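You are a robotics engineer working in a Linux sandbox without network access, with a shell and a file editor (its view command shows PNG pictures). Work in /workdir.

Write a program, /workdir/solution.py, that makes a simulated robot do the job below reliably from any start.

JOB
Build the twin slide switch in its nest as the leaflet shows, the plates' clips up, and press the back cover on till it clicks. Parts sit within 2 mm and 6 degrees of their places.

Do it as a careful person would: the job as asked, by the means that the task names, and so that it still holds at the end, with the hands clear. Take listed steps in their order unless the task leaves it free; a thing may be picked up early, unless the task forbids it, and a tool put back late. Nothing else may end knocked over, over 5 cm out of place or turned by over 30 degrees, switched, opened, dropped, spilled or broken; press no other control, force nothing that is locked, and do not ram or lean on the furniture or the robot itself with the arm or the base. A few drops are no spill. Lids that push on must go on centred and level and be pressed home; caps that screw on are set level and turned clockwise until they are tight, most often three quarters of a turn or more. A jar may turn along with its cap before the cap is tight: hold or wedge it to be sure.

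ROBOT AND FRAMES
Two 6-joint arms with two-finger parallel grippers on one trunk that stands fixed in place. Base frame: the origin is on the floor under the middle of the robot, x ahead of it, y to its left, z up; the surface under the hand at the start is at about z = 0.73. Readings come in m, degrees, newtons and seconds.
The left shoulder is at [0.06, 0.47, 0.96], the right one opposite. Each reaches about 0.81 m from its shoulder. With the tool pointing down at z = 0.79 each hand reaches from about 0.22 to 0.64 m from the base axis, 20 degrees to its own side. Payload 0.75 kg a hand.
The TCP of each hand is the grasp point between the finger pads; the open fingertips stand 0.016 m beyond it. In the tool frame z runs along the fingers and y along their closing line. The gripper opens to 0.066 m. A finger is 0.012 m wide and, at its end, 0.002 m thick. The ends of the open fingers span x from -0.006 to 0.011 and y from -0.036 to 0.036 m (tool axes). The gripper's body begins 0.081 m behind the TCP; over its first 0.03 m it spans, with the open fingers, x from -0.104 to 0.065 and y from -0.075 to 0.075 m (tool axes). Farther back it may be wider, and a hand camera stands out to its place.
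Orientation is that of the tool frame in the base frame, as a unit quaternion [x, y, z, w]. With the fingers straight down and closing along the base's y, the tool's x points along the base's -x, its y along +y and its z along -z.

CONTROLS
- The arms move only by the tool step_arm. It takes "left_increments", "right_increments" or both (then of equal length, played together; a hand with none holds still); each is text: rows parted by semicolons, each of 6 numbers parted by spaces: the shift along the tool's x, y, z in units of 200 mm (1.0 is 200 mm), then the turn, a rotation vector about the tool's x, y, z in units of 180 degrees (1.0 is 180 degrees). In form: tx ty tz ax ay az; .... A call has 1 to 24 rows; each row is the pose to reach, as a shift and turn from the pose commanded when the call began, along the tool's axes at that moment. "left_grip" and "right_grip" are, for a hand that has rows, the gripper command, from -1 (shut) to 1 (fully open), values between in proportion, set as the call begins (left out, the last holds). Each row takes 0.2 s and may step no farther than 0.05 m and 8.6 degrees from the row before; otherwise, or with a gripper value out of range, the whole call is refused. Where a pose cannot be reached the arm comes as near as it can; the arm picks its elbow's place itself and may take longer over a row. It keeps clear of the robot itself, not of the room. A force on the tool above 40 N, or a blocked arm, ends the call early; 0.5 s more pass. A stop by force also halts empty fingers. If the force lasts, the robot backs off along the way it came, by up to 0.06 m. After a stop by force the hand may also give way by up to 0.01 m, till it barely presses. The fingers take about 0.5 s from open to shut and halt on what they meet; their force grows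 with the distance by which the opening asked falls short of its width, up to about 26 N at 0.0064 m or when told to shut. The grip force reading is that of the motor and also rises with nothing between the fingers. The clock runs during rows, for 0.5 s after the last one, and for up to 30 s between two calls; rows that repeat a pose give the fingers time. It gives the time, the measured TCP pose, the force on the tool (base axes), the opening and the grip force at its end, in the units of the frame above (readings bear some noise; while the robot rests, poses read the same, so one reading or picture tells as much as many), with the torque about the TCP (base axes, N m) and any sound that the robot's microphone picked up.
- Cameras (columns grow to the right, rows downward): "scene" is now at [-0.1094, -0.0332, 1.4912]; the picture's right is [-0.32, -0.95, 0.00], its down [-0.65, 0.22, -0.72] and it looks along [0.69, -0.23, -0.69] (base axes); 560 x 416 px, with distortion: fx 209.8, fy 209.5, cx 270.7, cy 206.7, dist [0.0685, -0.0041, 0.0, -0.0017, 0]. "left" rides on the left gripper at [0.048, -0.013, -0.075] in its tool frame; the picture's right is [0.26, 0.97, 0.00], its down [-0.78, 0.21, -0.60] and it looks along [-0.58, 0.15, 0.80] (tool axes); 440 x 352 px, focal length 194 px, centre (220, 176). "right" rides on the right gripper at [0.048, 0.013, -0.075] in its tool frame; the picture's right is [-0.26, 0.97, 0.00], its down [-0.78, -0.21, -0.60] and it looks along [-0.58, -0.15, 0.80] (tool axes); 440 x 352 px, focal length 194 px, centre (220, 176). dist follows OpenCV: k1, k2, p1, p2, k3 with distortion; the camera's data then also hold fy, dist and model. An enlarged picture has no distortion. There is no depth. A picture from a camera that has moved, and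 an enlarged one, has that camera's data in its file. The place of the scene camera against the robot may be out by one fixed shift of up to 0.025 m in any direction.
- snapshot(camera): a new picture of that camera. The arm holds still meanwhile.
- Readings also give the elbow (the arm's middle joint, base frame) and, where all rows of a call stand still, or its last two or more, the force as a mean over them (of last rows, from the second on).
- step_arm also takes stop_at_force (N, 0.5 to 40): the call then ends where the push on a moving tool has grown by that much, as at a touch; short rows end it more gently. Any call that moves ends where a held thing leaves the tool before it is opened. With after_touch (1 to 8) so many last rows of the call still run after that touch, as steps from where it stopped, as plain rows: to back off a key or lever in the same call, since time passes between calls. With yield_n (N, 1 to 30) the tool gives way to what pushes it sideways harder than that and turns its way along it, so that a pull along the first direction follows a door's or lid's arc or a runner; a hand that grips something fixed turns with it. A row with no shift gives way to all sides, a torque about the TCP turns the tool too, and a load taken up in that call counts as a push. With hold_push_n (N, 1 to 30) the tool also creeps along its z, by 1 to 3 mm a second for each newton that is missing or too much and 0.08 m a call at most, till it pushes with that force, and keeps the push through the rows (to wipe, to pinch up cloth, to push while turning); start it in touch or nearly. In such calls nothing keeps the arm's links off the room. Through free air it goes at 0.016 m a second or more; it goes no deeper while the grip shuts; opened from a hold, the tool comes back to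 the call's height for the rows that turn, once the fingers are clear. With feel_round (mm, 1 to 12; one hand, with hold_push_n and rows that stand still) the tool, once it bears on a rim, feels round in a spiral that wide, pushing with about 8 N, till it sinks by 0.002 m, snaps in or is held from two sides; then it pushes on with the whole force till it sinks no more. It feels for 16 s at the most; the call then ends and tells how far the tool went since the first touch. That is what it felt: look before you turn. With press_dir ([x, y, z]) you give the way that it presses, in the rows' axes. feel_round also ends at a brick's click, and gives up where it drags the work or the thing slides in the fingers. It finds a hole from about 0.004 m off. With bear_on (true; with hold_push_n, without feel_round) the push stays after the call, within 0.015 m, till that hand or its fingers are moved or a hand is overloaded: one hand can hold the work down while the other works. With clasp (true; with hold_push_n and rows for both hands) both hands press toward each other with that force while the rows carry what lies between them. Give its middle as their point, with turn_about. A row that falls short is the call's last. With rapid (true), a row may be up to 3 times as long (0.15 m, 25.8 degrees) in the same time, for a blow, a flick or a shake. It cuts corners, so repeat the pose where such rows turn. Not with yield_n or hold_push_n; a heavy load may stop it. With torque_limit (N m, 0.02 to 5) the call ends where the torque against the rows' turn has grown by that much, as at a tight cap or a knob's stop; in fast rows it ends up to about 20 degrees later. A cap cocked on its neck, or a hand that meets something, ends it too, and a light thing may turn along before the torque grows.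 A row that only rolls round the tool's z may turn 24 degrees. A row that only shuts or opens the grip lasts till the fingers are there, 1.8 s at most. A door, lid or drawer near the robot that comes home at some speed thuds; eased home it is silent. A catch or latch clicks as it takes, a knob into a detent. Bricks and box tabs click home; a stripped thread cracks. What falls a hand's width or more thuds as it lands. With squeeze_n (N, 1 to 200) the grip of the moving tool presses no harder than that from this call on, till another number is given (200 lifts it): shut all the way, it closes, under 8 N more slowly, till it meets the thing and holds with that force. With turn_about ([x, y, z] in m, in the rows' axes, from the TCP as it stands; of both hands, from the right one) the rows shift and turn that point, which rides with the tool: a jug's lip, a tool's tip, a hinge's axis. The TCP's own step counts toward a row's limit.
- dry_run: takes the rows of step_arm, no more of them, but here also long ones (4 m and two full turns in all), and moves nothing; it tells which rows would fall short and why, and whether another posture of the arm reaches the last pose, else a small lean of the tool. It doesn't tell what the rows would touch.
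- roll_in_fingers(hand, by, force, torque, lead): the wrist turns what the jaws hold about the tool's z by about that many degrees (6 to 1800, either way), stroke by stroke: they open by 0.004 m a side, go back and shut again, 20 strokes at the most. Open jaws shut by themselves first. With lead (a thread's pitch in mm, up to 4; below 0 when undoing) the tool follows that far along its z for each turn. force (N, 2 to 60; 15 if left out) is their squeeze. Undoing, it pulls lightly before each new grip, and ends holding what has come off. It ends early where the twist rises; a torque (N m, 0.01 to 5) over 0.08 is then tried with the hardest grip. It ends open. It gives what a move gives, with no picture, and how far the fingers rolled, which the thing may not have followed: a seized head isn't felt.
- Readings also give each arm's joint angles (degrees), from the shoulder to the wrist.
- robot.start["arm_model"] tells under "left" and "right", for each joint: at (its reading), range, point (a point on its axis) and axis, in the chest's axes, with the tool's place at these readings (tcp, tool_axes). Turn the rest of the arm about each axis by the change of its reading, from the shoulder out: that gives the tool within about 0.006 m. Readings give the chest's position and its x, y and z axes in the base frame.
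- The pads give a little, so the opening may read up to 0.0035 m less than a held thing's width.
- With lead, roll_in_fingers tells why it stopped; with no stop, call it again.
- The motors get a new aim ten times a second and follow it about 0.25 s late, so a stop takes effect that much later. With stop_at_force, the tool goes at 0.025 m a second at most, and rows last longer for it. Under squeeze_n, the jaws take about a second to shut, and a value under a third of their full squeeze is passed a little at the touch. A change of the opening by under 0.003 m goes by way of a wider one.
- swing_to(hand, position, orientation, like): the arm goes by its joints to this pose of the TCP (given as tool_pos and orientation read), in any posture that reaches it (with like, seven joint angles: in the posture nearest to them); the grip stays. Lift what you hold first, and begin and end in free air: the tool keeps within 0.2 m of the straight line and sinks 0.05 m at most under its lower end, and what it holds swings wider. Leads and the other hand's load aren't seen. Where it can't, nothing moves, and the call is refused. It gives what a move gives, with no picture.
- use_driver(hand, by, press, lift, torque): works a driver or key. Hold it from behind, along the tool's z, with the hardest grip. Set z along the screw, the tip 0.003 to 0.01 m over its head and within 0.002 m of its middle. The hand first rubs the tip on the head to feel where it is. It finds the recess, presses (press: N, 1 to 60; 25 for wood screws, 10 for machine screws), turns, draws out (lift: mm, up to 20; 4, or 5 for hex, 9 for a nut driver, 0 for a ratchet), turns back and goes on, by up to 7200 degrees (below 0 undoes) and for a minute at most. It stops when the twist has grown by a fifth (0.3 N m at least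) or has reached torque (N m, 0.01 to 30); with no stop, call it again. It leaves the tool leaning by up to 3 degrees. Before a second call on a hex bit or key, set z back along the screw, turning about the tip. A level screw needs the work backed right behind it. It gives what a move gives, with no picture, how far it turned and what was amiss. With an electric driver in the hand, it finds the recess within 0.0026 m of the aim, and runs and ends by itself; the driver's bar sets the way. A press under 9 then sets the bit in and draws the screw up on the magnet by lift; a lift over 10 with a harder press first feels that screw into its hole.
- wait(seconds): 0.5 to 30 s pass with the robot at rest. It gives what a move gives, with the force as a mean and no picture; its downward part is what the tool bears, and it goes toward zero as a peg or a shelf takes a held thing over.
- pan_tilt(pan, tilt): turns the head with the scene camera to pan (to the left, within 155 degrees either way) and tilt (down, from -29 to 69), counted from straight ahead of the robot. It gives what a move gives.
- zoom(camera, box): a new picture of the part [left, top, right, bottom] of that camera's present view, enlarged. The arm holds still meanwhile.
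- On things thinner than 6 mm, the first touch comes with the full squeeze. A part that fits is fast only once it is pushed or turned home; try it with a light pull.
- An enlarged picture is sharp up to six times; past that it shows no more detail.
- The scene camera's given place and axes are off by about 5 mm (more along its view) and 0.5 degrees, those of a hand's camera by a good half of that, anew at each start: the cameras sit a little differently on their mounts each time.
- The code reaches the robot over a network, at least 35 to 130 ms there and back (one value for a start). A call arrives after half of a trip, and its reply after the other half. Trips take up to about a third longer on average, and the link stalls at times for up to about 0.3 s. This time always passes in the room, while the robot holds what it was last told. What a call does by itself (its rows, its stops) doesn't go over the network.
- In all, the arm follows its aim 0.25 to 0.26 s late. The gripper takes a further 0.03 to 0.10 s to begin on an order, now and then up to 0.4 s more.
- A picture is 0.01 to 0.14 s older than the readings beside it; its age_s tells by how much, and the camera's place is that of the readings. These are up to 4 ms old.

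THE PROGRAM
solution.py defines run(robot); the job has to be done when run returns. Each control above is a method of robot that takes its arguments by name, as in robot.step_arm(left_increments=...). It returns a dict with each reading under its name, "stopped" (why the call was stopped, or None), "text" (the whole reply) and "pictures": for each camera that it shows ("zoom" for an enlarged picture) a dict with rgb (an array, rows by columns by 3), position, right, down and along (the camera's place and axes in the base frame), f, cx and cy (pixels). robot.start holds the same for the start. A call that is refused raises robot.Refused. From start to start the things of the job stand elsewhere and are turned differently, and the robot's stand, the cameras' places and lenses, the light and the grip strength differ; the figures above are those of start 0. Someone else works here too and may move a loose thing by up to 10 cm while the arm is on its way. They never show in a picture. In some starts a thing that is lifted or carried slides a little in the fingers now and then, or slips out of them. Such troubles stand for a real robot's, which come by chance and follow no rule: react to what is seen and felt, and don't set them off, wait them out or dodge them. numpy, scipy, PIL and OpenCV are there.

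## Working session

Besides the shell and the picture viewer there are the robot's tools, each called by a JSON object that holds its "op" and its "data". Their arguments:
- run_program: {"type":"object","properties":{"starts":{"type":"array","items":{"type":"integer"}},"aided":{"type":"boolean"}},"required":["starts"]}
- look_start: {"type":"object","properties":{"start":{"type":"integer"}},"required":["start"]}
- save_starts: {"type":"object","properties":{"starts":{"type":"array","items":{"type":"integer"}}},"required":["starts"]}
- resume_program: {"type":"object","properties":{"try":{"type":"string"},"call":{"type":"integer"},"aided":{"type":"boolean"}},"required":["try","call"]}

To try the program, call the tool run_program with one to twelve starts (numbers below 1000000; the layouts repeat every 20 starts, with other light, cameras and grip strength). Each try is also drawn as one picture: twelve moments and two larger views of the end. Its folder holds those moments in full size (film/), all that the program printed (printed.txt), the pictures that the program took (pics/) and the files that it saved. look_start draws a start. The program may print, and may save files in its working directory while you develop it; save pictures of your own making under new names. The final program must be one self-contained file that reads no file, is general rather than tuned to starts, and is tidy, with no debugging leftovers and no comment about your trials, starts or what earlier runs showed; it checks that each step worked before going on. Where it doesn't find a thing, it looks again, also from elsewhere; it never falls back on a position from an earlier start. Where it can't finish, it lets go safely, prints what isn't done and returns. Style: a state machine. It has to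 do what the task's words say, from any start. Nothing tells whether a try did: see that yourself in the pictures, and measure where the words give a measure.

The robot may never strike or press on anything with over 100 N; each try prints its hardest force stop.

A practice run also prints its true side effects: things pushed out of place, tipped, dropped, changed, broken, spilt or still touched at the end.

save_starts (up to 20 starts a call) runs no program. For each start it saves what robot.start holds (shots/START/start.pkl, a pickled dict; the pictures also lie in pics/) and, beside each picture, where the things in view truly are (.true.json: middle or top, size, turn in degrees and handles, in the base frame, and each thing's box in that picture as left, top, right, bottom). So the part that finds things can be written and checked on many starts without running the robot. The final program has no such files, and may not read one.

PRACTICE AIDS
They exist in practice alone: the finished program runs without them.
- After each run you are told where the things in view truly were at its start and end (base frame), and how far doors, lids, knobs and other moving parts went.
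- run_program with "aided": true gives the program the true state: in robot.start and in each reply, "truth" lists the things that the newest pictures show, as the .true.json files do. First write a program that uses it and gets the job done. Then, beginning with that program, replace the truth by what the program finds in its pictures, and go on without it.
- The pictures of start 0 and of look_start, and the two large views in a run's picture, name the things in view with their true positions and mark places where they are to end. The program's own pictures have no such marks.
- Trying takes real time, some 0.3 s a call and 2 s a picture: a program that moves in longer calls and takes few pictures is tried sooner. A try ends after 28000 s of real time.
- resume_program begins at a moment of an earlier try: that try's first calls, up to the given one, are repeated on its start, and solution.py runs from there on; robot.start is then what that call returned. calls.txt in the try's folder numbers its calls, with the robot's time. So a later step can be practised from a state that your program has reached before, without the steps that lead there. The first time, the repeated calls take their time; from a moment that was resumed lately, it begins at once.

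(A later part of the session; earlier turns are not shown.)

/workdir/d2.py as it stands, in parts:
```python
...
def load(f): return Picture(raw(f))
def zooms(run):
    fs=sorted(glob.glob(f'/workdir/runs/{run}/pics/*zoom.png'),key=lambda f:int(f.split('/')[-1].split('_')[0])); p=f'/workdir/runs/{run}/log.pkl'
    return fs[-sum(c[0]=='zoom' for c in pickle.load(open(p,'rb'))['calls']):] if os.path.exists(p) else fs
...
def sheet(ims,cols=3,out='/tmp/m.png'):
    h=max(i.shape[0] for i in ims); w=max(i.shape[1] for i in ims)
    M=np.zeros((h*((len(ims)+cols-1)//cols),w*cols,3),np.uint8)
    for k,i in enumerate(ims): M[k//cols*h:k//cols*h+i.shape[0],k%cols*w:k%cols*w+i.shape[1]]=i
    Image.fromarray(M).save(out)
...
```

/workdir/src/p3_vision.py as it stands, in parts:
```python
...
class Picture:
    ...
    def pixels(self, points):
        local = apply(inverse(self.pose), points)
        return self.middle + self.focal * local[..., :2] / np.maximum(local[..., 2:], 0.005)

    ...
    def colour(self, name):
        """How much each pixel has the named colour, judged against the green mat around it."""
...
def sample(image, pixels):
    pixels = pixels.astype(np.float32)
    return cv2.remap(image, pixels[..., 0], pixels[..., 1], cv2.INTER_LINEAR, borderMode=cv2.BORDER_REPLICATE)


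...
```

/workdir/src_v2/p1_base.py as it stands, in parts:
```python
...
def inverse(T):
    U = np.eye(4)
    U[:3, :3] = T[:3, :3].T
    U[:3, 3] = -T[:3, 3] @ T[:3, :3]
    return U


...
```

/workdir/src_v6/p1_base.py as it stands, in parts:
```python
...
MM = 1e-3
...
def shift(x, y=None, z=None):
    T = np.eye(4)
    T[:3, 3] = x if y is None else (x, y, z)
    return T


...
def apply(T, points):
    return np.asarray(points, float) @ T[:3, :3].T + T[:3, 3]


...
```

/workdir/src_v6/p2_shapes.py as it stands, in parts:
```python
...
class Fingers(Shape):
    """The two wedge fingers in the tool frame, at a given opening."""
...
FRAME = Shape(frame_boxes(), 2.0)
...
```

```bash
cd /workdir && cat src/p5*
```

```text
# ---------------------------------------------------------------- kinds of things and their grasps

# Where to grip, in a part's frame (mm): the closing line, the width there, the point that the fingers
# aim at, how low and how far past that point their tips may go, the range of leans (degrees, counted
# toward the camera's side), a cost, and whether the part can be seated when it is held like this.
Hold = namedtuple('Hold', 'closing width aim floor depth leans cost final', defaults=(0, False))


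class Kind:
    """A kind of thing: its looks, the ways it can lie (tilts in degrees) and a table of grasps."""

    def __init__(self, name, shape, colour, tilts=((0, 0),), holds=()):
        self.name, self.shape, self.colour = name, shape, colour
        self.rests = [self.grounded(turn(np.r_[tilt, 0] * DEG) @ shift(-shape.centre), 0) for tilt in tilts]
        grasps = []
        for hold in holds:
            for lean, flip in product(np.arange(hold.leans[0], hold.leans[1] + 1, 5) * DEG, (1, -1)):
                along = np.cross(flip * hold.closing, Z) * np.sin(lean) - Z * np.cos(lean)
                room = (hold.aim[2] - hold.floor) * MM - Fingers.HALF_WIDTH * abs(np.sin(lean))
                depth = min(room / max(np.cos(lean), 0.01), hold.depth * MM) if abs(lean) < 60 * DEG else hold.depth * MM
                pose = shift(np.array(hold.aim) * MM + depth * along)
                pose[:3, :3] = np.array([np.cross(flip * hold.closing, along), flip * hold.closing, along]).T
                grasps.append((pose @ shift(-Fingers.TIP), hold.width * MM, hold.cost, hold.final))
        if grasps:
            self.grasps, self.widths, self.costs, self.finals = map(np.array, zip(*grasps))

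    def bottom(self, pose):
        return apply(pose, self.shape.corners)[..., 2].min()

    def grounded(self, pose, height):
        """The pose, raised or lowered till the lowest corner has this height."""
        return above(pose, height - self.bottom(pose))

    def lying(self, spot, rests=None, step=15):
        """Poses at a spot, for each way of lying and each heading."""
        return [shift(spot) @ turn(heading * DEG * Z) @ rest for rest in (self.rests if rests is None else rests)
                for heading in range(0, 180 if rest[2, 2] > 0.99 and self.shape is not PLATE else 360, step)]

    def levelled(self, pose):
        """The pose, turned into the nearest way of lying if there is one within a few degrees."""
        ups = [(rest @ flip)[2, :3] for rest in self.rests for flip in (np.eye(4), HALF_TURN)]
        up = pose[:3, :3] @ max(ups, key=lambda u: u @ pose[2, :3])
        return turn(np.cross(up, Z), apply(pose, self.shape.centre)) @ pose if up[2] > np.cos(9 * DEG) else pose


class Thing:
    """A thing on the map. Its slack says how far off its pose may be (mm, degrees)."""

    def __init__(self, kind, pose):
        self.kind, self.pose = kind, pose
        self.slack = np.array([6, 6, 0.7, 0.4, 0.4, 3])

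    @property
    def centre(self):
        return apply(self.pose, self.kind.shape.centre)

    @property
    def body(self):
        return self.kind.shape, self.pose


FRAME_HOLDS = (Hold(X, 54, (0, 0, 14), 7, 7, (-45, 45), final=True),
               *(Hold(Y, 58.6, (x, 0, 14), 7, 7, (-45, 45), 3) for x in (-19.5, 19.5)))
SLIDER_HOLDS = (Hold(Y, 16.8, (0, 0, 22), 15.5, 6, (-80, 80), final=True),
                Hold(Y, 16.8, (0, 0, 25), 17.5, 6, (-30, 30), 2, final=True),
                Hold(X, 42, (0, 0, 19), 13, 3, (-140, 140), 1))
PLATE_HOLDS = (Hold(Y, 16.9, (0, 0, 4.5), 0.3, 4.2, (-35, 35), final=True),
               Hold(X, 37.2, (0, 0, 2.4), 0.3, 2.1, (-55, 55), 1))
TERMINAL_HOLDS = (Hold(Y, 16.8, (0, 0, 5), 1, 4, (-45, 45), final=True),
                  Hold(X, 46.8, (0, 0, 4.2), 1, 3, (-100, 100), 1))
COVER_HOLDS = (Hold(X, 58.6, (0, 0, 17), 11, 6, (5, 45), final=True),
               Hold(X, 58.6, (0, 0, 17), 11, 6, (-45, 0)), Hold(Y, 63.4, (0, 0, 17), 11, 6, (-45, 45), 12))
SLIDER_TILTS = ((0, 0), (0, 40), (90, 0), (180, 0))
THE_NEST = Kind('nest', NEST, 'pale')
THE_RACK = Kind('rack', RACK, 'brown')
THE_HOLDER = Kind('holder', HOLDER, 'brown')
THE_FRAME = Kind('frame', FRAME, 'dark', holds=FRAME_HOLDS)
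RED_SLIDER = Kind('red slider', SLIDER, 'red', SLIDER_TILTS, SLIDER_HOLDS)
GREEN_SLIDER = Kind('green slider', SLIDER, 'green', SLIDER_TILTS, SLIDER_HOLDS)
A_PLATE = Kind('switch plate', PLATE, 'pale', ((0, 0), (40, 0), (-40, 0)), PLATE_HOLDS)
A_TERMINAL = Kind('terminal block', TERMINAL, 'brown', ((0, 0), (90, 0)), TERMINAL_HOLDS)
THE_COVER = Kind('back cover', COVER, 'pale', holds=COVER_HOLDS)

# The leaflet's steps, in mm: each part's seat across the nest and over its foot; the heights at which the part
# enters and is let go; how much higher than that it need not be lowered further, and is still sure to be in;
# how far it may lie off its seat along the channels; how far a fault must move its edges to be believed.
# The nest's y points away from the robot, and a plate's x toward its clip.
Step = namedtuple('Step', 'kind across height entry release stop margin play notice')
STEPS = (Step(THE_FRAME, 0, 15.8, 18.8, 15.8, 0.7, 1.8, 2, 0.65),
         *(Step(kind, across, 5.6, 22.4, 15.5, -3, 1.8, 4, 1.2) for kind, across in ((RED_SLIDER, 18), (GREEN_SLIDER, -18))),
         *(Step(A_PLATE, across, 27.6, 36.4, 27.6, 0.7, 4.5, 0.9, 0.15) for across in (18, -18)),
         *(Step(A_TERMINAL, across, 33, 36.4, 33, 1.3, 1.8, 2, 0.65) for across in (18, -18)),
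         Step(THE_COVER, 0, 21.4, 36.4, 22, 0.1, 4.5, np.inf, 0.65))


# ---------------------------------------------------------------- the map of the bench

class Bench:
    """What the cameras have found on the bench, and how high things stand everywhere."""
    CORNER, CELLS = np.array([0.12, -0.66]), (720, 1320)
    GRID = CORNER + np.dstack(np.mgrid[:CELLS[0]:2, :CELLS[1]:2]) * MM
    PATCHES = list(product((0.33, 0.55), (-0.36, -0.12, 0.12, 0.36), [BENCH]))
    FIXTURES = [THE_NEST, THE_RACK, THE_HOLDER]

    def __init__(self, robot):
        self.robot = robot
        self.fixtures, self.seated, self.loose = [], [], []
        self.letdowns = []  # kinds and places that were mapped but proved of no use
        self.standard = 0.56  # the quality that a sighting must have to get onto the map
        self.camera, self.close_ups = None, {}
        self.clutter = np.zeros(self.CELLS, np.float32)
        self.mat = np.ones(self.GRID.shape[:2], bool)

    @property
    def things(self):
        return self.fixtures + self.seated + self.loose

    def bodies(self, without=None):
        return [thing.body for thing in self.things if thing is not without]

    def lacks(self, kind, wanted):
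        return sum(thing.kind is kind for thing in self.fixtures + self.loose) < (self.FIXTURES + wanted).count(kind)

    def complete(self, wanted):
        return not any(self.lacks(kind, wanted) for kind in self.FIXTURES + wanted)

    def close_up(self, spot):
        """The scene camera's enlarged picture of the patch of bench that the spot lies in."""
        patch = min(self.PATCHES, key=lambda middle: norm(middle - spot))
        if patch not in self.close_ups:
            self.close_ups[patch] = zoom(self.robot, 'scene', self.camera, cube(patch, 30 * MM))
        return self.close_ups[patch]

    def from_above(self, picture, image, height):
        return sample(image, picture.pixels(np.dstack([self.GRID, np.full(self.GRID.shape[:2], BENCH + height)])))

    def blobs(self, kind, picture, fingers):
        """Spots where a picture shows the kind's colour, the likeliest first."""
        known = [thing.body for thing in self.things if thing not in self.fixtures or thing.kind.colour == kind.colour]
        unknown = np.pad(~picture.silhouette(known + fingers, 1)[1:-1, 1:-1], 1)
        colour = self.from_above(picture, picture.colour(kind.colour) * unknown, kind.shape.centre[2] + 4 * MM)
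        ground = self.from_above(picture, np.maximum(picture.colour('mat'), picture.silhouette(self.bodies() + fingers, 1)), 0)
        size = kind.shape.radius / (5 * MM)
        score = cv2.GaussianBlur(colour, (0, 0), size) - cv2.GaussianBlur(colour, (0, 0), size * 2)
        score *= ramp(cv2.GaussianBlur(ground, (0, 0), size * 3), 0.3, 0.3)
        score *= np.all(np.abs(self.GRID - (0.45, 0)) < (0.26, 0.54), 2)
        peaks = (score == cv2.dilate(score, np.ones((int(size) * 4 + 1,) * 2, np.uint8))) & (score > 0.04)
        return self.GRID[peaks][np.argsort(-score[peaks])]

    def find(self, kind, overview, fingers):
        """Looks closely at the likeliest spots for one more thing of a kind. A picture with fingers in it is close enough."""
        best, least = [], self.standard
        rivals = self.loose + [thing for thing in self.seated if thing.kind is kind]
        for x, y in self.blobs(kind, overview, fingers)[:8]:
            spot = np.array([x, y, self.ground(x, y)])
            picture = overview if fingers else self.close_up(spot)
            found = search(picture, kind.shape, kind.colour, kind.lying(spot), 12 * MM + kind.shape.radius / 4,
                           (20, 20, 12, 2, 2, 10), self.bodies() + fingers)
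            thing = Thing(kind, kind.levelled(found.pose))
            rises = self.levels(spot) - kind.bottom(thing.pose)
            poses = [picture.slide(thing.pose, thing.centre, rise) for rise in rises]
            odds = np.abs(rises) / 3 if fingers else -rises / 100
            thing.pose = poses[np.argmin(odds + [self.misfit(kind.shape, pose) for pose in poses])]
            letdowns = sum(other is kind and norm(thing.centre - place) < 20 * MM for other, place in self.letdowns)
            score = found.quality * min(1, found.seen / 0.6) - 0.2 * letdowns
            dbg('    candidate', kind.name, np.round(thing.centre / MM), 'q %.2f seen %.2f' % found[1:3]) if fingers else None  #DBG
            if score > least and all(norm(thing.centre - other.centre) > 12 * MM for other in rivals):
                best, least = [thing], score
            if least > 0.78:
                break
        return best

    def stock(self, wanted, picture, fingers):
        """Adds what the picture shows of the fixtures and wanted parts that are not on the map."""
        for kind in self.FIXTURES:
            if self.lacks(kind, wanted) and (self.fixtures or kind is THE_NEST):
                self.fixtures += [Thing(kind, facing_away(thing.pose)) for thing in self.find(kind, picture, fingers)]
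        for kind in sorted(wanted, key=lambda kind: -kind.shape.radius):
            if self.lacks(kind, wanted):
                self.loose += self.find(kind, picture, fingers)

    def review(self, wanted, picture, fingers):
        """Maps what a hand's picture shows. That counts for more than what was seen before."""
        former, self.loose = self.loose, []
        self.stock(wanted, picture, [fingers])
        fresh = list(self.loose)
        for thing in sorted(former, key=lambda thing: picture.shows(picture.pixels(thing.centre))):
            if self.lacks(thing.kind, wanted) and all(norm(thing.centre - other.centre) > 15 * MM for other in fresh):
                self.loose.append(thing)
        dbg('  review', *['%s%s' % (t.kind.name[:3], np.round(t.centre / MM).astype(int)) for t in fresh], '| dropped', *['%s%s' % (t.kind.name[:3], np.round(t.centre / MM).astype(int)) for t in former if t not in self.loose])  #DBG

    def survey(self, wanted):
        """Maps the fixtures, the wanted parts and whatever else is in the way, by the scene camera.
        Things on the fixtures are hard to see from afar and stay on the map."""
        self.robot.pan_tilt(pan=0, tilt=50)
        self.camera, self.close_ups = Picture(self.robot.snapshot(camera='scene')['pictures']['scene']).pose, {}
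        overview = zoom(self.robot, 'scene', self.camera, [(x, y, BENCH) for x in (0.35, 0.7) for y in (-0.5, 0.5)])
        self.loose = [thing for thing in self.loose if self.support(thing.centre)]
        self.stock(wanted, overview, [])
        free = cv2.medianBlur(np.maximum(overview.colour('mat'), overview.silhouette(self.bodies(), 3)), 5)
        self.mat = self.from_above(overview, free, 0) > 0.4
        solid, clutter = np.maximum.accumulate(self.mat), np.zeros(self.mat.shape, np.float32)
        for height in np.array([2, 8, 16, 26, 40, 60, 90, 130, 200]) * MM:
            solid = solid & (self.from_above(overview, free, height) < 0.4)
            clutter[solid] = height
        self.clutter = cv2.resize(clutter, self.CELLS[::-1], interpolation=cv2.INTER_NEAREST)

    @property
    def nest(self):
        return self.fixtures[0]

    @property
    def strays(self):
        """The loose things that lie in the nest."""
        return [thing for thing in self.loose if self.support(thing.centre) is self.nest]

    def support(self, point, margin=0.0):
        """The fixture under a point, if any."""
        for thing in self.fixtures:
            if np.all(np.abs(apply(inverse(thing.pose), point))[:2] < thing.kind.shape.high.max(0)[:2] + margin):
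                return thing

    def move(self, thing, pose):
        """Corrects a thing's pose, along with those of the things on it."""
        riders = [other for other in self.seated + self.loose if self.support(other.centre) is thing]
        correction = pose @ inverse(thing.pose)
        for other in [thing] + riders:
            other.pose = correction @ other.pose

    def ground(self, x, y):
        """The height of the bench or of a fixture's top at a spot."""
        thing = self.support((x, y, BENCH))
        if thing is None:
            return BENCH
        shape, local = thing.kind.shape, apply(inverse(thing.pose), (x, y, BENCH))
        under = np.all((shape.low - 2 * MM < local)[:, :2] & (local < shape.high + 2 * MM)[:, :2], 1)
        return BENCH + shape.high[under, 2].max(initial=0)

    def levels(self, point):
        """The heights at which a thing may lie around a point."""
        fixture = self.support(point, 8 * MM)
        tops = [fixture.kind.shape.high[:, 2]] if fixture else []
        tops += [np.round(apply(thing.pose, thing.kind.shape.high)[:, 2] - BENCH, 3) for thing in self.seated if fixture is self.nest]
        levels = np.unique(np.concatenate([[0], *tops]))
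        return BENCH + levels[np.diff(levels, prepend=-1) > 2 * MM]

    def misfit(self, shape, pose):
        """By how much more than a trifle a loose thing would float or cut into what it lies on."""
        points = apply(pose, shape.point)
        gaps = [points[:, 2] - BENCH]
        for thing in self.fixtures + self.seated:
            other, there = thing.body
            if norm(thing.centre - pose[:3, 3]) < 0.1:
                gaps += [other.distance(apply(inverse(there), points)), shape.distance(apply(inverse(pose) @ there, other.point))]
        gap = np.concatenate(gaps).min()
        return max(gap - 2 * MM, -2 * (gap + MM), 0)

    def relief(self, without=None):
        """The heights of the known things over the bench, on a grid of millimetres."""
        heights = np.zeros(self.CELLS, np.float32)
        boxes = [corners for shape, pose in self.bodies(without) for corners in apply(pose, shape.corners)]
        for corners in sorted(boxes, key=lambda c: c[:, 2].max()):
            cells = np.round((corners[:, :2] - self.CORNER)[:, ::-1] / MM * 8).astype(np.int32)
            cv2.fillConvexPoly(heights, cv2.convexHull(cells), float(corners[:, 2].max() - BENCH), shift=3)
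        return heights

    def free_spots(self, without):
        """Bare spots on the mat within reach of both arms, of the left and of the right."""
        bare = self.mat & (self.relief(without)[::2, ::2] == 0)
        room = np.minimum(cv2.distanceTransform(bare.astype(np.uint8), cv2.DIST_L2, 5) * 2 * MM, 70 * MM)
        return [np.r_[self.GRID.reshape(-1, 2)[np.argmax(room - 0.2 * norm(self.GRID - wish))], BENCH]
                for wish in ((0.33, 0), (0.38, 0.2), (0.38, -0.2))]


# ---------------------------------------------------------------- planning

def hand_points():
    """Points on the shut hand in the tool frame: x, y, z, the finger's side, and the room they need."""
    rows = [(x, side * y, 16 - back, side, 0.05 * back) for side in (-1, 1) for back in (0, 4, 8, 13, 20, 30, 45, 65)
            for x in (-1.8 - 0.367 * back, 3, 8 + 0.198 * back) for y in (0.1 * back, 1.5 + 0.45 * back)]
    rows += [(x, y, -81, 0, 6) for x in (-25, 25) for y in (-75, -50, 50, 75)]
    rows += [(x, y, -81, 0, 6) for x in (-104, -80, -55, 45, 65) for y in (-28, 0, 28)]
    rows += [(x, y, z, 0, 6) for z in (-125, -200) for x, y in ((-104, 0), (65, 0), (0, -75), (0, 75))]
    return np.array(rows) * [MM, MM, MM, 1, MM]


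def pointing(offset):
    """Poses of the tool, with all headings, leans and rolls, that bring a point of its frame to the origin."""
    return np.array([turn(heading * DEG * Z) @ turn((180 + lean) * DEG * Y) @ turn(roll * DEG * Z) @ shift(-offset)
                     for heading in range(0, 360, 20) for lean in range(5, 50, 5) for roll in range(0, 360, 30)])


class Space:
    """The room that a hand has among the things on the bench and before the robot's own deck."""
    HAND = hand_points()
    DECK_EDGE, DECK_HEIGHT = 0.21, 0.13

    def __init__(self, bench, without=None):
        relief = bench.relief(without)
        relief[:int((self.DECK_EDGE - bench.CORNER[0]) / MM)] = self.DECK_HEIGHT
        self.close, self.near, self.far = (cv2.dilate(heights, cv2.getStructuringElement(cv2.MORPH_ELLIPSE, (size, size)))
                                           for heights, size in ((relief, 3), (relief, 9), (np.maximum(relief, bench.clutter), 21)))
        self.clutter = bench.clutter

    def depths(self, points, poses, maps):
        """How deep the points of the tool lie under each map, at each pose (mm)."""
        world = points @ np.swapaxes(poses[:, :3, :3], 1, 2) + poses[:, None, :3, 3]
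        u, v = np.clip(np.round((world[..., :2] - Bench.CORNER) / MM).astype(int), 0, np.array(Bench.CELLS) - 1).T
        return [(BENCH + heights[u, v].T - world[..., 2]) / MM for heights in maps]

    def cost(self, arm, poses, gaps):
        """What it costs the arm to come down onto each pose with the fingers that far apart."""
        cost = arm.strain(poses)
        able = np.isfinite(cost)
        points = self.HAND[:, :3] + np.broadcast_to(gaps, cost.shape)[able][:, None, None] / 2 * self.HAND[:, 3:4] * Y
        close, near, clutter = (np.maximum((depth + self.HAND[:, 4] / MM).max(1), 0)
                                for depth in self.depths(points, poses[able], (self.close, self.near, self.clutter)))
        cost[able] += np.where(close < 4, 3 * close, np.inf) + 0.15 * np.minimum(near, 8) + 0.2 * np.minimum(clutter, 40)
        return cost

    def path(self, arm, target):
        """A way to a pose through free air: by the joints, lifted and drawn in as far as is needed."""
        start, goal = arm.q, arm.joints(target)[0]
        count = 3 + int(np.max(np.abs(goal - start) / DEG / (2.8, 3, 5, 6, 6, 6.5)))
        shares = np.interp(np.arange(1, count + 1), (0, 1, count - 1, count), (0, 0.5 / (count - 1), 1 - 0.5 / (count - 1), 1))
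        direct = np.array([arm.true(start + share * (goal - start)) for share in shares])
        inward = (arm.shoulder - direct[:, :3, 3]) * [1, 1, 0]
        hump = np.minimum(2 * np.sin(np.pi * shares), 1)[:, None]
        points = np.r_[self.HAND[:, :3] + arm.gap / 2 * self.HAND[:, 3:4] * Y, cube(15 * MM * Z, 25 * MM)]
        options = []
        for lift, pull in product((0, 20, 45, 80), (10, 50, 100)):
            path = direct.copy()
            path[:, :3, 3] += hump * (lift * Z + pull * inward / norm(inward)[:, None]) * MM
            crowding = np.maximum(self.depths(points, path, [self.far])[0].max(1) + 15, 0).sum()
            options.append((crowding + 30 * np.isinf(arm.strain(path)).sum() + 0.1 * (lift + pull), path))
        return list(min(options, key=lambda option: option[0])[1])


Pick = namedtuple('Pick', 'cost arm pose grasp width opening final twist')


class Route:
    """The cheapest ways to get a part to its seat, if need be by laying it down and gripping it anew."""
    REGRASP = 4.0
    # How far a grasp may be slanted, or twisted so that the jaws swivel the part (degrees), and at what cost.
    SKEWS = ((0, 0, 0), (-7, 0, 6), (7, 0, 6), (0, -15, 25), (0, 15, 25), (0, -30, 35), (0, 30, 35))

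    def __init__(self, bench, arms, part, seats):
        self.arms, self.part, self.kind, self.seats = arms, part, part.kind, np.reshape(seats, (-1, 4, 4))
        self.space = Space(bench, part)
        kind, spots = part.kind, bench.free_spots(part)
        poses = sum((kind.lying(spot, kind.rests[:1], 30) for spot in spots), kind.lying(spots[0], kind.rests[1:], 30))
        self.stops = np.array([pose @ flip for pose in poses for flip in (np.eye(4), HALF_TURN)])
        upright = self.stops[:, 2, 2] > 0.99
        self.toll = np.where(upright, self.REGRASP, 2 * self.REGRASP)
        at_stop = np.array([self.space.cost(arm, self.stops[:, None] @ kind.grasps, kind.widths + 10 * MM) for arm in arms])
        at_seat = np.array([self.seat_costs(arm, kind.grasps, kind.widths, kind.finals).min(0, initial=np.inf)
                            for arm in arms])
        self.from_stop = np.where(upright, 100.0 if len(seats) else 0.0, 200.0)
        for _ in range(3):
            self.onward = np.minimum(at_seat, (at_stop + (self.toll + self.from_stop)[:, None]).min(1))
            self.from_stop = np.minimum(self.from_stop, (at_stop + kind.costs + self.onward[:, None]).min((0, 2)))

    def seat_costs(self, arm, grasps, widths, allowed):
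        return np.where(allowed, 1.5 * self.space.cost(arm, self.seats[:, None] @ grasps, widths + 4 * MM), np.inf)

    def best_pick(self, pose, present=None, liking=0, doubt=0):
        """The best grasp of the part where it lies, with some liking for the present arm and its pose."""
        kind, picks = self.kind, []
        level = np.abs((pose @ kind.grasps)[:, 2, 1]) < 0.26
        for (arm, onward), (slant, twist, toll) in product(zip(self.arms, self.onward), self.SKEWS):
            swivel = turn(twist * DEG * Z, apply(pose, kind.shape.centre))
            poses = swivel @ pose @ kind.grasps @ turn(slant * DEG * X, Fingers.TIP) @ shift(-0.06 * abs(slant) * MM * Z)
            change = np.minimum([angle(T, arm.pose) / (20 * DEG) for T in poses], 1.5) if arm is present else 2
            allowed = level & (kind.widths < (20 * MM if twist else Arm.OPEN))
            extra = np.where(allowed, kind.costs + onward + toll + liking * change + doubt, np.inf)
            shut = self.space.cost(arm, poses, kind.widths + 4 * MM)
            for room in (12, 6):
                openings = np.minimum(kind.widths + (room + abs(twist) / 2) * MM, Arm.OPEN)
                costs = np.maximum(self.space.cost(arm, poses, openings), shut) + extra + 0.15 * (12 - room)
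                k = costs.argmin()
                picks.append(Pick(costs[k], arm, poses[k], kind.grasps[k], kind.widths[k], openings[k], kind.finals[k], twist))
        return min(picks, key=lambda pick: pick.cost)

    def destination(self, arm, grasp, width, may_seat):
        """Where a part that is held like this should go, if need be back to where it lay:
        its pose there, and whether that is its seat."""
        at_seat = self.seat_costs(arm, grasp[None], width, may_seat)[:, 0]
        at_stop = self.space.cost(arm, self.stops @ grasp, width + 10 * MM) + self.toll + self.from_stop
        best = np.r_[at_seat, at_stop, 1000].argmin()
        return np.r_[self.seats, self.stops, [self.part.pose]][best], best < len(at_seat)
```

```bash
cd /workdir && export OMP_NUM_THREADS=1 OPENBLAS_NUM_THREADS=1; ls runs; cat thaw.py d2.py pl.py fin.py ed.py; df -h . | tail -1
```

```text
002_start1
003_start0
004_start0
005_start0
006_start0
006_start1
006_start2
006_start3
006_start4
006_start5
006_start6
006_start7
006_start8
006_start9
007_start0
008_start0
009_start0
010_start0
011_start11
011_start31
012_start9
013_start0
013_start1
013_start2
013_start20
014_start0
014_start1
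015_start0
016_start0
016_start1
017_start2
018_start2
019_start2
020_start0
020_start13
020_start6
021_start10
021_start14
022_start10
022_start14
022_start3
023_start10
023_start14
023_start3
024_start10
025_start10
025_start14
025_start3
025_start8
026_start0
026_start1
026_start13
026_start14
026_start15
026_start3
026_start6
026_start9
027_start0
027_start1
027_start14
027_start15
027_start2
027_start3
027_start4
027_start6
028_start11
028_start12
028_start16
028_start17
028_start18
028_start19
028_start5
028_start7
029_start21
029_start22
029_start25
029_start29
029_start32
029_start36
029_start37
029_start39
030_start1040
030_start2041
030_start3046
030_start4053
030_start5049
030_start6064
030_start7055
030_start8078
031_start11102
031_start12207
031_start13311
031_start14412
031_start15516
031_start16617
031_start17709
031_start18805
032_start15516
032_start20100
032_start21201
032_start22303
032_start23406
032_start24513
032_start25618
032_start26719
033_start21201
033_start23406
033_start30010
033_start31014
033_start32003
033_start33008
033_start34002
033_start35007
from d2 import *
import d2,io,zlib
def thaw(blob):
    class U(pickle.Unpickler):
        def persistent_load(s,k): return type('P',(tuple,),{'__new__':lambda c,*a: tuple.__new__(c,a)}) if k=='Pick' else eval(k,vars(d2),{'robot':None})
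    return U(io.BytesIO(zlib.decompress(blob))).load()
def job_at(run,n,name=None):
    L=pickle.load(open(f'runs/{run}/log.pkl','rb')); return thaw([s for s in L['states'] if s[0]>=n and name in(None,s[1])][0][2])
exec(open('src/devjob.py').read().split('def show_pose')[1].join(['def show_pose','']).split("if globals().get('RESUME')")[0])
import os
def dbg(*a): pass
for _f in ('p1_base','p2_shapes','p3_vision','p4_arm','p5_plan','p6_job'):
    if os.path.exists(f'/workdir/src/{_f}.py'): exec(compile(open(f'/workdir/src/{_f}.py').read(),_f,'exec'))
import json,glob,pickle,time,sys
from PIL import Image
np.set_printoptions(precision=2, suppress=True, linewidth=200)
def raw(f):
    p=json.load(open(f[:-4]+'.json')); p['rgb']=np.array(Image.open(f).convert('RGB')); return p
def load(f): return Picture(raw(f))
def zooms(run):
    fs=sorted(glob.glob(f'/workdir/runs/{run}/pics/*zoom.png'),key=lambda f:int(f.split('/')[-1].split('_')[0])); p=f'/workdir/runs/{run}/log.pkl'
    return fs[-sum(c[0]=='zoom' for c in pickle.load(open(p,'rb'))['calls']):] if os.path.exists(p) else fs
class Stub:
    def __init__(s,run):
        s.L=pickle.load(open(f'/workdir/runs/{run}/log.pkl','rb')); s.start=dict(s.L['calls'][0][2],pictures={c:raw(f'/workdir/runs/{run}/pics/000_{c}.png') for c in('left','right','scene')})
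def draw(pic,items,scale=1.0,gain=1.3,text='',others=()):
    im=cv2.resize((255*(pic.rgb/255.)**(1/gain)).astype(np.uint8),None,fx=scale,fy=scale,interpolation=cv2.INTER_CUBIC)
    for k,(sh,T) in enumerate(items):
        P,E,w,_=edges_in_view(pic,sh,T,[o for j,o in enumerate(items) if j!=k]+list(others))
        for p,ww in zip(pic.pixels(apply(T,P)),w):
            cv2.circle(im,tuple((((p+.5)*scale-.5)*16).astype(int)),10,[(255,0,255),(255,255,0),(0,80,255)][k%3] if ww==1 else (0,255,255),-1,cv2.LINE_AA,4)
    cv2.putText(im,text,(3,14),0,.45,(0,0,0),3); cv2.putText(im,text,(3,14),0,.45,(255,255,255),1)
    return im
def sheet(ims,cols=3,out='/tmp/m.png'):
    h=max(i.shape[0] for i in ims); w=max(i.shape[1] for i in ims)
    M=np.zeros((h*((len(ims)+cols-1)//cols),w*cols,3),np.uint8)
    for k,i in enumerate(ims): M[k//cols*h:k//cols*h+i.shape[0],k%cols*w:k%cols*w+i.shape[1]]=i
    Image.fromarray(M).save(out)
def tint(pic):
    cols={'green':(0,255,0),'red':(255,0,0),'brown':(200,130,0),'dark':(0,0,255),'pale':(255,255,255),'mat':(0,70,40)}
    return np.clip(sum(pic.colour(k)[...,None]*np.array(c) for k,c in cols.items()),0,255).astype(np.uint8)
exec(open('/workdir/tr.py').read().split('if __name')[0])
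# plate inspections: near/far quality, far's dz and pitch, standing after the sweeps, truth
import pickle,sys,re,numpy as np
for r in sys.argv[1:]:
    L=pickle.load(open(f'runs/{r}/log.pkl','rb')); N=L['notes']; o=r[:3]+r[9:]; w=[]
    for k,(n,t) in enumerate(N):
        if 'CENTRE wide' in t: w.append(t.split()[2]+'@'+t.split()[4])
        if 'SEATED switch' in t:
            s=N[k-1][1]; v=np.array(s.split('[')[1].split(']')[0].split(),float); a=s.split()
            T=[x for x in L['calls'][n][2].get('truth',[]) if 'switch plate' in x['name'] and x['centre'][2]>.755]
            o+=' | %s d%.2f a%s z%.1f p%.1f%s'%(','.join(w),float(a[3])-float(a[1]),a[5],v[2],v[3],''.join(' BAD' for x in T if x['tilt']>2)); w=[]
    print(o)
# final truth offsets (dx,dy,dz mm) from the nominal places, from the last aided truth of each part
import pickle,numpy as np,sys
for r in sys.argv[1:]:
    L=pickle.load(open(f'/workdir/runs/{r}/log.pkl','rb')); last={}
    cov=[x for c in L['calls'][::-1] for x in c[2].get('truth',[]) if 'frame' in x['name']]
    if not cov: continue
    y0=round((cov[0]['centre'][1]*1e3+80)/50)*50-80
    for c in L['calls']:
        for x in c[2].get('truth',[]):
            p=np.round(np.array(x['centre'])*1e3); k=[w for w in('frame','slider','plate','terminal','cover') if w in x['name'] and 'punch' not in x['name']]
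            if not k or abs(p[1]-y0)>12 or abs(p[0]-490)>28 or p[2]>790: continue
            x0=490 if k[0] in('frame','cover') else 508 if p[0]>490 else 472
            last[k[0][0].upper()+('' if x0==490 else 'f' if x0>490 else 'n')]=(int(p[0]-x0),int(p[1]-y0),int(p[2]-dict(frame=756,slider=748,plate=760,terminal=772,cover=763)[k[0]]))
    print(r,' '.join('%s%d,%d%s%s'%(k,v[0],v[1],',%d'%v[2] if v[2] else '','*' if np.linalg.norm(v)>=2 else '') for k,v in sorted(last.items(),key=lambda kv:'FSPTC'.index(kv[0][0]))))
class F:
    def __init__(s,n): s.p='/workdir/src/'+n+'.py'; s.s=open(s.p).read()
    def __call__(s,a,b,n=1):
        assert s.s.count(a)==n,(a,s.s.count(a)); s.s=s.s.replace(a,b); open(s.p,'w').write(s.s)
    def between(s,a,b,new):
        assert s.s.count(a)==1,(a,s.s.count(a)); i=s.s.index(a); j=s.s.index(b,i); s.s=s.s[:i]+new+s.s[j:]; open(s.p,'w').write(s.s)
p1,p2,p3,p4,p5,p6=map(F,('p1_base','p2_shapes','p3_vision','p4_arm','p5_plan','p6_job'))
/dev/vda        252G  3.5G   78G   5% /
```

```bash
cd /workdir && export OMP_NUM_THREADS=1 OPENBLAS_NUM_THREADS=1; R=$(cd runs; ls -d 030_* 031_* 032_* 033_*); time python3 t_lip.py $R 2>&1 | cut -c1-260; python3 pl.py $(cd runs; ls -d 031_* 032_* 033_*)
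```

```text
0301040 | -0.3 (0) | -0.7 (0)
0302041 | -0.0 (1) | -0.4 (-1) | -0.4 (0) | -1.3 (0) [-21. -21. -18. -12.  -6.  -1.  -2. -13. -27. -35. -35. -35. -35.] | -0.8 (0)
0303046 | -0.1 (0) | -0.0 (0) | 0.2 (1) | 0.0 (0) | -0.4 (0) | -2.2 (0) [-39. -39. -39. -39. -39. -39. -38. -36. -27. -19. -13.  -6.   0.] | 0.1 (0)
0304053 | 0.2 (1) | -2.1 (1) [ -5.  -5.  -6.  -6.  -6.  -6.  -3.  -4.  -7.  -2.  -3. -11. -20.]
0305049
0306064 | 0.3 (0) | -2.1 (0) [-21. -21. -21. -21. -21. -20. -16.  -8.  -6.  -2.  -3.  -9. -15.]
0307055 | -0.4 (-1)
0308078 | -0.1 (1) | -1.7 (1) [-28. -27. -27. -28. -28. -28. -27. -27. -19. -12.  -6.  -1.  -6.] | 0.9 (1)
03111102 | -0.2 (0) | -0.0 (1)
03112207 | -0.4 (0) | -1.1 (0) [-28. -29. -29. -28. -25. -15.  -5.  -2.  -2. -13. -22. -30. -30.]
03113311 | -1.1 (0) [-14. -13. -14. -14. -13. -13. -12.  -5.  -0.  -0.  -6. -16. -25.] | -2.3 (-1) [-18. -18. -18. -18. -18. -17. -16. -11.  -9.  -5.   0.  -6. -11.]
03114412 | 0.8 (0) | 1.7 (0) [-26. -25. -15.  -7.   0.  -3.  -5.  -8. -13. -16. -16. -16. -16.]
03115516 | -2.9 (-2) [-74. -73. -74. -70. -64. -58. -44. -33. -21.  -8.  -2.  -3.   0.] | 1.4 (0) [-33. -23. -15.  -5.  -0.  -4.  -8. -15. -19. -19. -19. -19. -19.]
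03116617 | -1.1 (0) [-49. -49. -49. -46. -32. -18.  -6.  -1.  -1.  -8. -16. -18. -18.] | 0.3 (0)
03117709 | -0.1 (0) | -2.3 (0) [-14. -14. -14. -14. -14. -14. -13. -10. -13.  -8.  -2.  -3. -11.]
03118805 | -1.0 (0) [-35. -35. -34. -23. -11.  -2.  -1.   0. -11. -19. -25. -26. -26.] | 0.2 (0)
03215516 | -0.4 (0) | 1.9 (-1) [-21. -11.  -2.  -2.  -7.  -5.  -8. -11. -11. -11. -11. -11. -11.]
03220100 | 0.1 (0) | 1.0 (0) [-27. -26. -23. -15.  -3.  -1.  -5. -15. -27. -37. -37. -36. -37.]
03221201 | -0.5 (0)
03222303 | 2.3 (0) [-3.  0. -0. -1. -1. -3. -3. -3. -3. -3. -3. -3. -3.] | -3.4 (0) [-23. -16.  -7.  -7.  -8.  -5.  -1.  -1.  -0.  -1.  -0.  -0.  -1.]
03223406
03224513 | -0.1 (0) | -0.6 (0) | 0.0 (0)
03225618 | -0.3 (0) | -2.2 (1) [ -8.  -8.  -8.  -8.  -8.  -8.  -5.  -7.  -8.  -4.   0.  -8. -16.]
03226719 | -0.9 (0) | -2.3 (-1) [-11. -12. -12. -12. -12. -11.  -9.  -8.  -7.  -3.  -1.  -8. -16.]
03321201 | -0.9 (-1) [-67. -61. -53. -43. -30. -15.  -3.  -1.  -4.  -4.  -4.  -4.  -4.] | -0.6 (-1)
03323406 | -0.2 (0) | -0.3 (0) | 0.7 (0)
03330010 | -0.2 (0) | 0.2 (0)
03331014
03332003
03333008 | 3.3 (3) [ -0.   0.   0.  -9. -22. -35. -49. -63. -76. -88. -94. -96. -96.]
03334002 | -0.0 (0) | -0.9 (0) | -0.0 (-1)
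03335007
03111102 | -0.9@1.7 d0.08 a0.14 z1.4 p-3.1 | 0.1@-0.3 d0.02 a0.06 z0.8 p-0.7
03112207 | 0.8@-0.0 d0.04 a0.07 z0.8 p1.1 | -1.5@0.1 d0.03 a0.07 z0.8 p0.5
03113311 | 1.5@0.2 d0.02 a0.06 z0.6 p0.1 | 0.4@-0.4 d0.01 a0.04 z-0.2 p-0.1
03114412 | -0.5@1.5 d0.02 a0.05 z0.8 p-0.5 | 0.5@2.7 d0.01 a0.04 z0.6 p-0.9
03115516 | -0.7@1.0 d0.09 a0.14 z1.6 p2.1 BAD | 0.3@1.1 d0.03 a0.06 z0.8 p-0.4 BAD
03116617 | 0.3@-1.0 d0.01 a0.05 z-0.2 p-1.1 | -1.0@0.5 d0.00 a0.05 z-0.0 p-0.8
03117709 | -0.7@0.3 d0.03 a0.06 z0.6 p-0.1 | -0.9@0.5 d0.07 a0.10 z0.4 p-0.9
03118805 | 0.1@0.3 d0.05 a0.08 z0.9 p-0.7 | -0.9@2.4 d0.01 a0.02 z-0.1 p-1.4
03215516 | 0.4@0.6 d0.02 a0.06 z0.6 p-0.1 | -0.5@0.8 d0.07 a0.13 z1.6 p-0.7
03220100 | -1.3@1.9 d0.01 a0.05 z0.5 p-1.6 | 0.2@-0.8 d0.01 a0.03 z0.2 p0.2
03221201 | -1.2@-0.6 d0.03 a0.07 z0.8 p1.0
03222303 | -2.8@2.6 d0.10 a0.18 z1.2 p1.0 | -0.0@1.2 d0.06 a0.16 z0.5 p1.7
03223406
03224513 | 0.6@-1.4 d0.00 a0.03 z0.2 p0.5 | 0.5@-1.4 d0.02 a0.06 z0.6 p-0.4 | 1.1@0.3 d0.05 a0.14 z0.7 p-1.7
03225618 | 1.1@1.1 d0.05 a0.07 z0.5 p3.1 | -1.1@-0.4 d0.04 a0.09 z0.7 p-0.2
03226719 | 0.3@-1.2 d0.01 a0.06 z0.7 p0.5 | 1.2@0.2 d0.02 a0.05 z0.8 p0.5
03321201 | -0.1@0.2 d0.01 a0.08 z0.9 p-0.6 | 0.8@0.5 d0.01 a0.05 z0.5 p-1.5
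03323406 | 0.6@0.2 d0.02 a0.07 z0.7 p-0.6 | -1.8@-0.1 d0.00 a0.03 z-0.2 p-0.3 | 0.6@1.0 d0.00 a0.05 z0.4 p0.3
03330010 | 1.4@2.7 d0.06 a0.11 z1.0 p-2.5 | 0.7@0.4 d0.01 a0.05 z0.7 p-1.1
03331014
03332003
03333008 | 2.8@2.9 d0.14 a0.13 z1.9 p-4.2 BAD
03334002 | -0.7@-0.5 d0.03 a0.08 z-0.2 p3.0 | 0.0@-0.7 d0.03 a0.22 z0.8 p-2.0 | 0.3@-0.8 d0.00 a0.05 z0.2 p-0.7
03335007
real	0m12.862s
user	0m12.602s
sys	0m0.281s
```

```bash
cd /workdir && export OMP_NUM_THREADS=1 OPENBLAS_NUM_THREADS=1; cat > t_lip2.py <<'E'
# rectified top views of the channel at the plate inspections
import d2
from thaw import *
ims=[]
for run in sys.argv[1:]:
    L=pickle.load(open(f'runs/{run}/log.pkl','rb')); Zs=dict(zip([n for n,c in enumerate(L['calls']) if c[0]=='zoom'],zooms(run)))
    for tag in [n for n,t in L['notes'] if 'SEATED switch' in t]:
        pic=load(Zs[tag]); r=[r for r in L['fits'] if r['tag']==tag and r['shape']=='PLATE'][-1]; pic.pose=r['cam']
        oth=[(Fingers(n[1]) if isinstance(n,tuple) else vars(d2)[n],T) for n,T in r['others']]
        fr=[T for s,T in oth if s is FRAME][0]; far=apply(inverse(fr),r['pose'][:3,3])[1]>0; S=fr@shift(0,(18 if far else -18)*MM,(30-15.8)*MM)
        g=np.dstack(np.mgrid[-12:12:1/5,-30:30:1/5][::-1]); P=apply(S,np.dstack([g,0*g[...,0]])*MM)
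        im=sample(pic.rgb,pic.pixels(P)); im=(255*(im/255)**(1/1.4)).astype(np.uint8)
        e=apply(inverse(S),pic.eye)/MM
        cv2.putText(im,f'{run[1:3]}_{run[9:]}@{tag} e%d,%d,%d'%tuple(e),(2,11),0,.4,(255,255,0),1)
        ims.append(im)
sheet(ims,5)
print(len(ims))
E
python3 t_lip2.py 030_start3046 030_start4053 030_start6064 $(cd runs; ls -d 031_* 032_* 033_*)
```

```text
52
```

View /tmp/m.png

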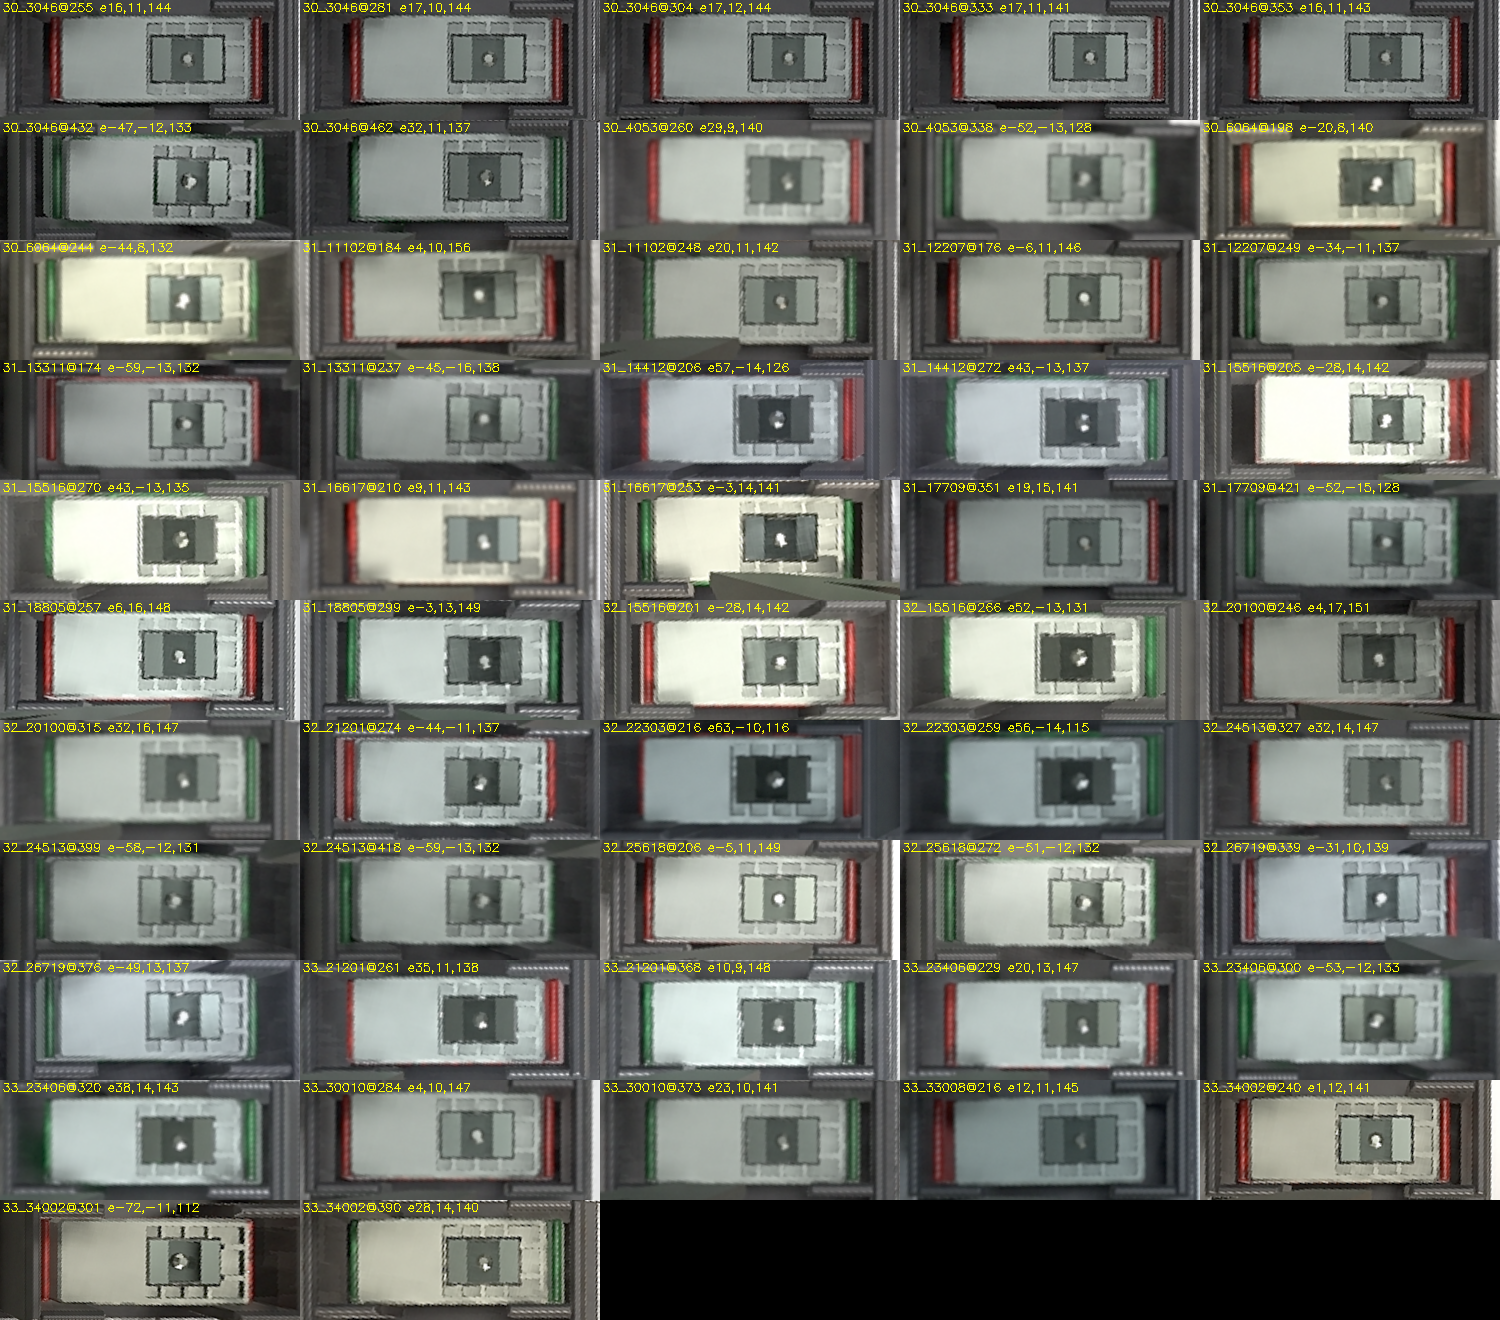

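```bash
cd /workdir && export OMP_NUM_THREADS=1 OPENBLAS_NUM_THREADS=1; cat > t_lip3.py <<'E'
import d2
from thaw import *
for run in sys.argv[1:]:
    L=pickle.load(open(f'runs/{run}/log.pkl','rb')); Zs=dict(zip([n for n,c in enumerate(L['calls']) if c[0]=='zoom'],zooms(run))); o=run[:3]+run[9:]
    for tag in [n for n,t in L['notes'] if 'SEATED switch' in t]:
        pic=load(Zs[tag]); r=[r for r in L['fits'] if r['tag']==tag and r['shape']=='PLATE'][-1]; pic.pose=r['cam']
        oth=[(Fingers(n[1]) if isinstance(n,tuple) else vars(d2)[n],T) for n,T in r['others']]
        fr=[T for s,T in oth if s is FRAME][0]; far=apply(inverse(fr),r['pose'][:3,3])[1]>0
        out=[]
        for side in(-1,1):
            g=np.dstack(np.mgrid[17:23.1:.25,-6:6.1:1]); P=apply(r['pose'],np.dstack([g[...,:1]*side,g[...,1:],0*g[...,0]+2.3])*MM)
            c=sample(pic.colour('red' if far else 'green'),pic.pixels(P)).mean(1)
            out.append('%.2f/%.1f'%(c.max(),c.sum()*.25))
        o+=' | %s%d '%('r' if far else 'g',tag)+' '.join(out)
    print(o)
E
python3 t_lip3.py $(cd runs; ls -d 029_* 030_* 031_* 032_* 033_*)
```

```text
02921 | r193 1.00/2.4 1.00/2.8 | g258 0.76/0.7 0.99/2.1
02922 | r206 1.00/2.7 1.00/2.9 | g284 1.00/1.9 1.00/2.1
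02925 | r277 1.00/2.7 1.00/2.4 | r294 1.00/3.1 1.00/2.6 | g357 1.00/2.1 0.99/1.9
02929 | r241 1.00/2.7 1.00/2.9 | g310 0.99/1.3 1.00/2.0
02932 | r238 0.00/0.0 1.00/4.0 | g297 1.00/2.4 0.91/1.2 | g316 1.00/2.5 0.90/1.0
02936 | r279 1.00/2.9 1.00/2.3 | g344 0.99/1.6 1.00/2.3
02937 | r212 1.00/2.7 1.00/3.0 | g276 1.00/1.5 1.00/2.5 | g295 1.00/1.9 1.00/2.2
02939 | r236 1.00/2.9 1.00/2.6 | g296 1.00/2.1 0.88/1.3
0301040 | r260 1.00/2.7 1.00/2.8 | g362 1.00/1.6 1.00/2.5
0302041 | r203 1.00/3.0 1.00/2.7 | r223 1.00/2.2 1.00/3.8 | g300 1.00/2.5 1.00/1.4 | g326 1.00/1.7 1.00/2.0 | g349 1.00/2.2 1.00/1.3
0303046 | r255 1.00/2.9 1.00/2.8 | r281 1.00/2.9 1.00/2.6 | r304 1.00/3.1 1.00/2.5 | r333 1.00/2.9 1.00/2.3 | r353 1.00/2.7 1.00/2.8 | g432 1.00/1.9 0.92/1.5 | g462 1.00/1.3 1.00/1.9
0304053 | r260 1.00/2.9 1.00/2.8 | g338 1.00/2.3 0.91/0.9
0305049
0306064 | r198 1.00/2.6 1.00/2.8 | g244 0.94/1.8 0.88/1.3
0307055 | r184 1.00/2.1 1.00/3.6
0308078 | r236 1.00/2.9 1.00/2.7 | g315 1.00/2.4 0.87/0.8 | g336 1.00/1.6 1.00/2.2
03111102 | r184 1.00/2.6 1.00/3.1 | g248 0.98/1.5 1.00/2.2
03112207 | r176 1.00/2.7 1.00/2.7 | g249 1.00/1.9 0.94/1.4
03113311 | r174 1.00/4.0 1.00/2.4 | g237 0.99/1.4 0.66/1.0
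03114412 | r206 1.00/2.3 1.00/4.3 | g272 1.00/1.6 1.00/2.0
03115516 | r205 0.46/0.3 1.00/4.0 | g270 1.00/1.5 1.00/2.3
03116617 | r210 1.00/2.6 1.00/3.3 | g253 1.00/2.2 1.00/2.3
03117709 | r351 1.00/2.9 1.00/2.6 | g421 1.00/2.1 0.90/1.0
03118805 | r257 1.00/2.6 1.00/3.2 | g299 1.00/2.2 1.00/2.3
03215516 | r201 1.00/2.7 1.00/2.5 | g266 1.00/1.3 1.00/2.6
03220100 | r246 1.00/2.5 1.00/3.2 | g315 1.00/1.9 1.00/1.6
03221201 | r274 1.00/3.9 1.00/2.5
03222303 | r216 1.00/1.9 1.00/4.0 | g259 0.10/0.1 1.00/2.7
03223406
03224513 | r327 1.00/2.3 1.00/3.5 | g399 1.00/1.7 0.84/1.1 | g418 1.00/2.4 0.68/0.6
03225618 | r206 1.00/2.4 1.00/3.0 | g272 1.00/2.2 0.86/0.7
03226719 | r339 1.00/2.6 1.00/2.6 | g376 1.00/1.8 0.68/1.0
03321201 | r261 1.00/2.0 1.00/4.3 | g368 1.00/2.0 1.00/2.6
03323406 | r229 1.00/2.8 1.00/3.0 | g300 1.00/2.9 0.99/1.5 | g320 1.00/2.6 1.00/2.3
03330010 | r284 1.00/2.5 1.00/3.2 | g373 1.00/1.7 1.00/2.0
03331014
03332003
03333008 | r216 1.00/4.0 0.00/0.0
03334002 | r240 1.00/2.8 1.00/2.6 | r301 1.00/2.8 1.00/1.7 | g390 1.00/1.4 1.00/2.1
03335007
```

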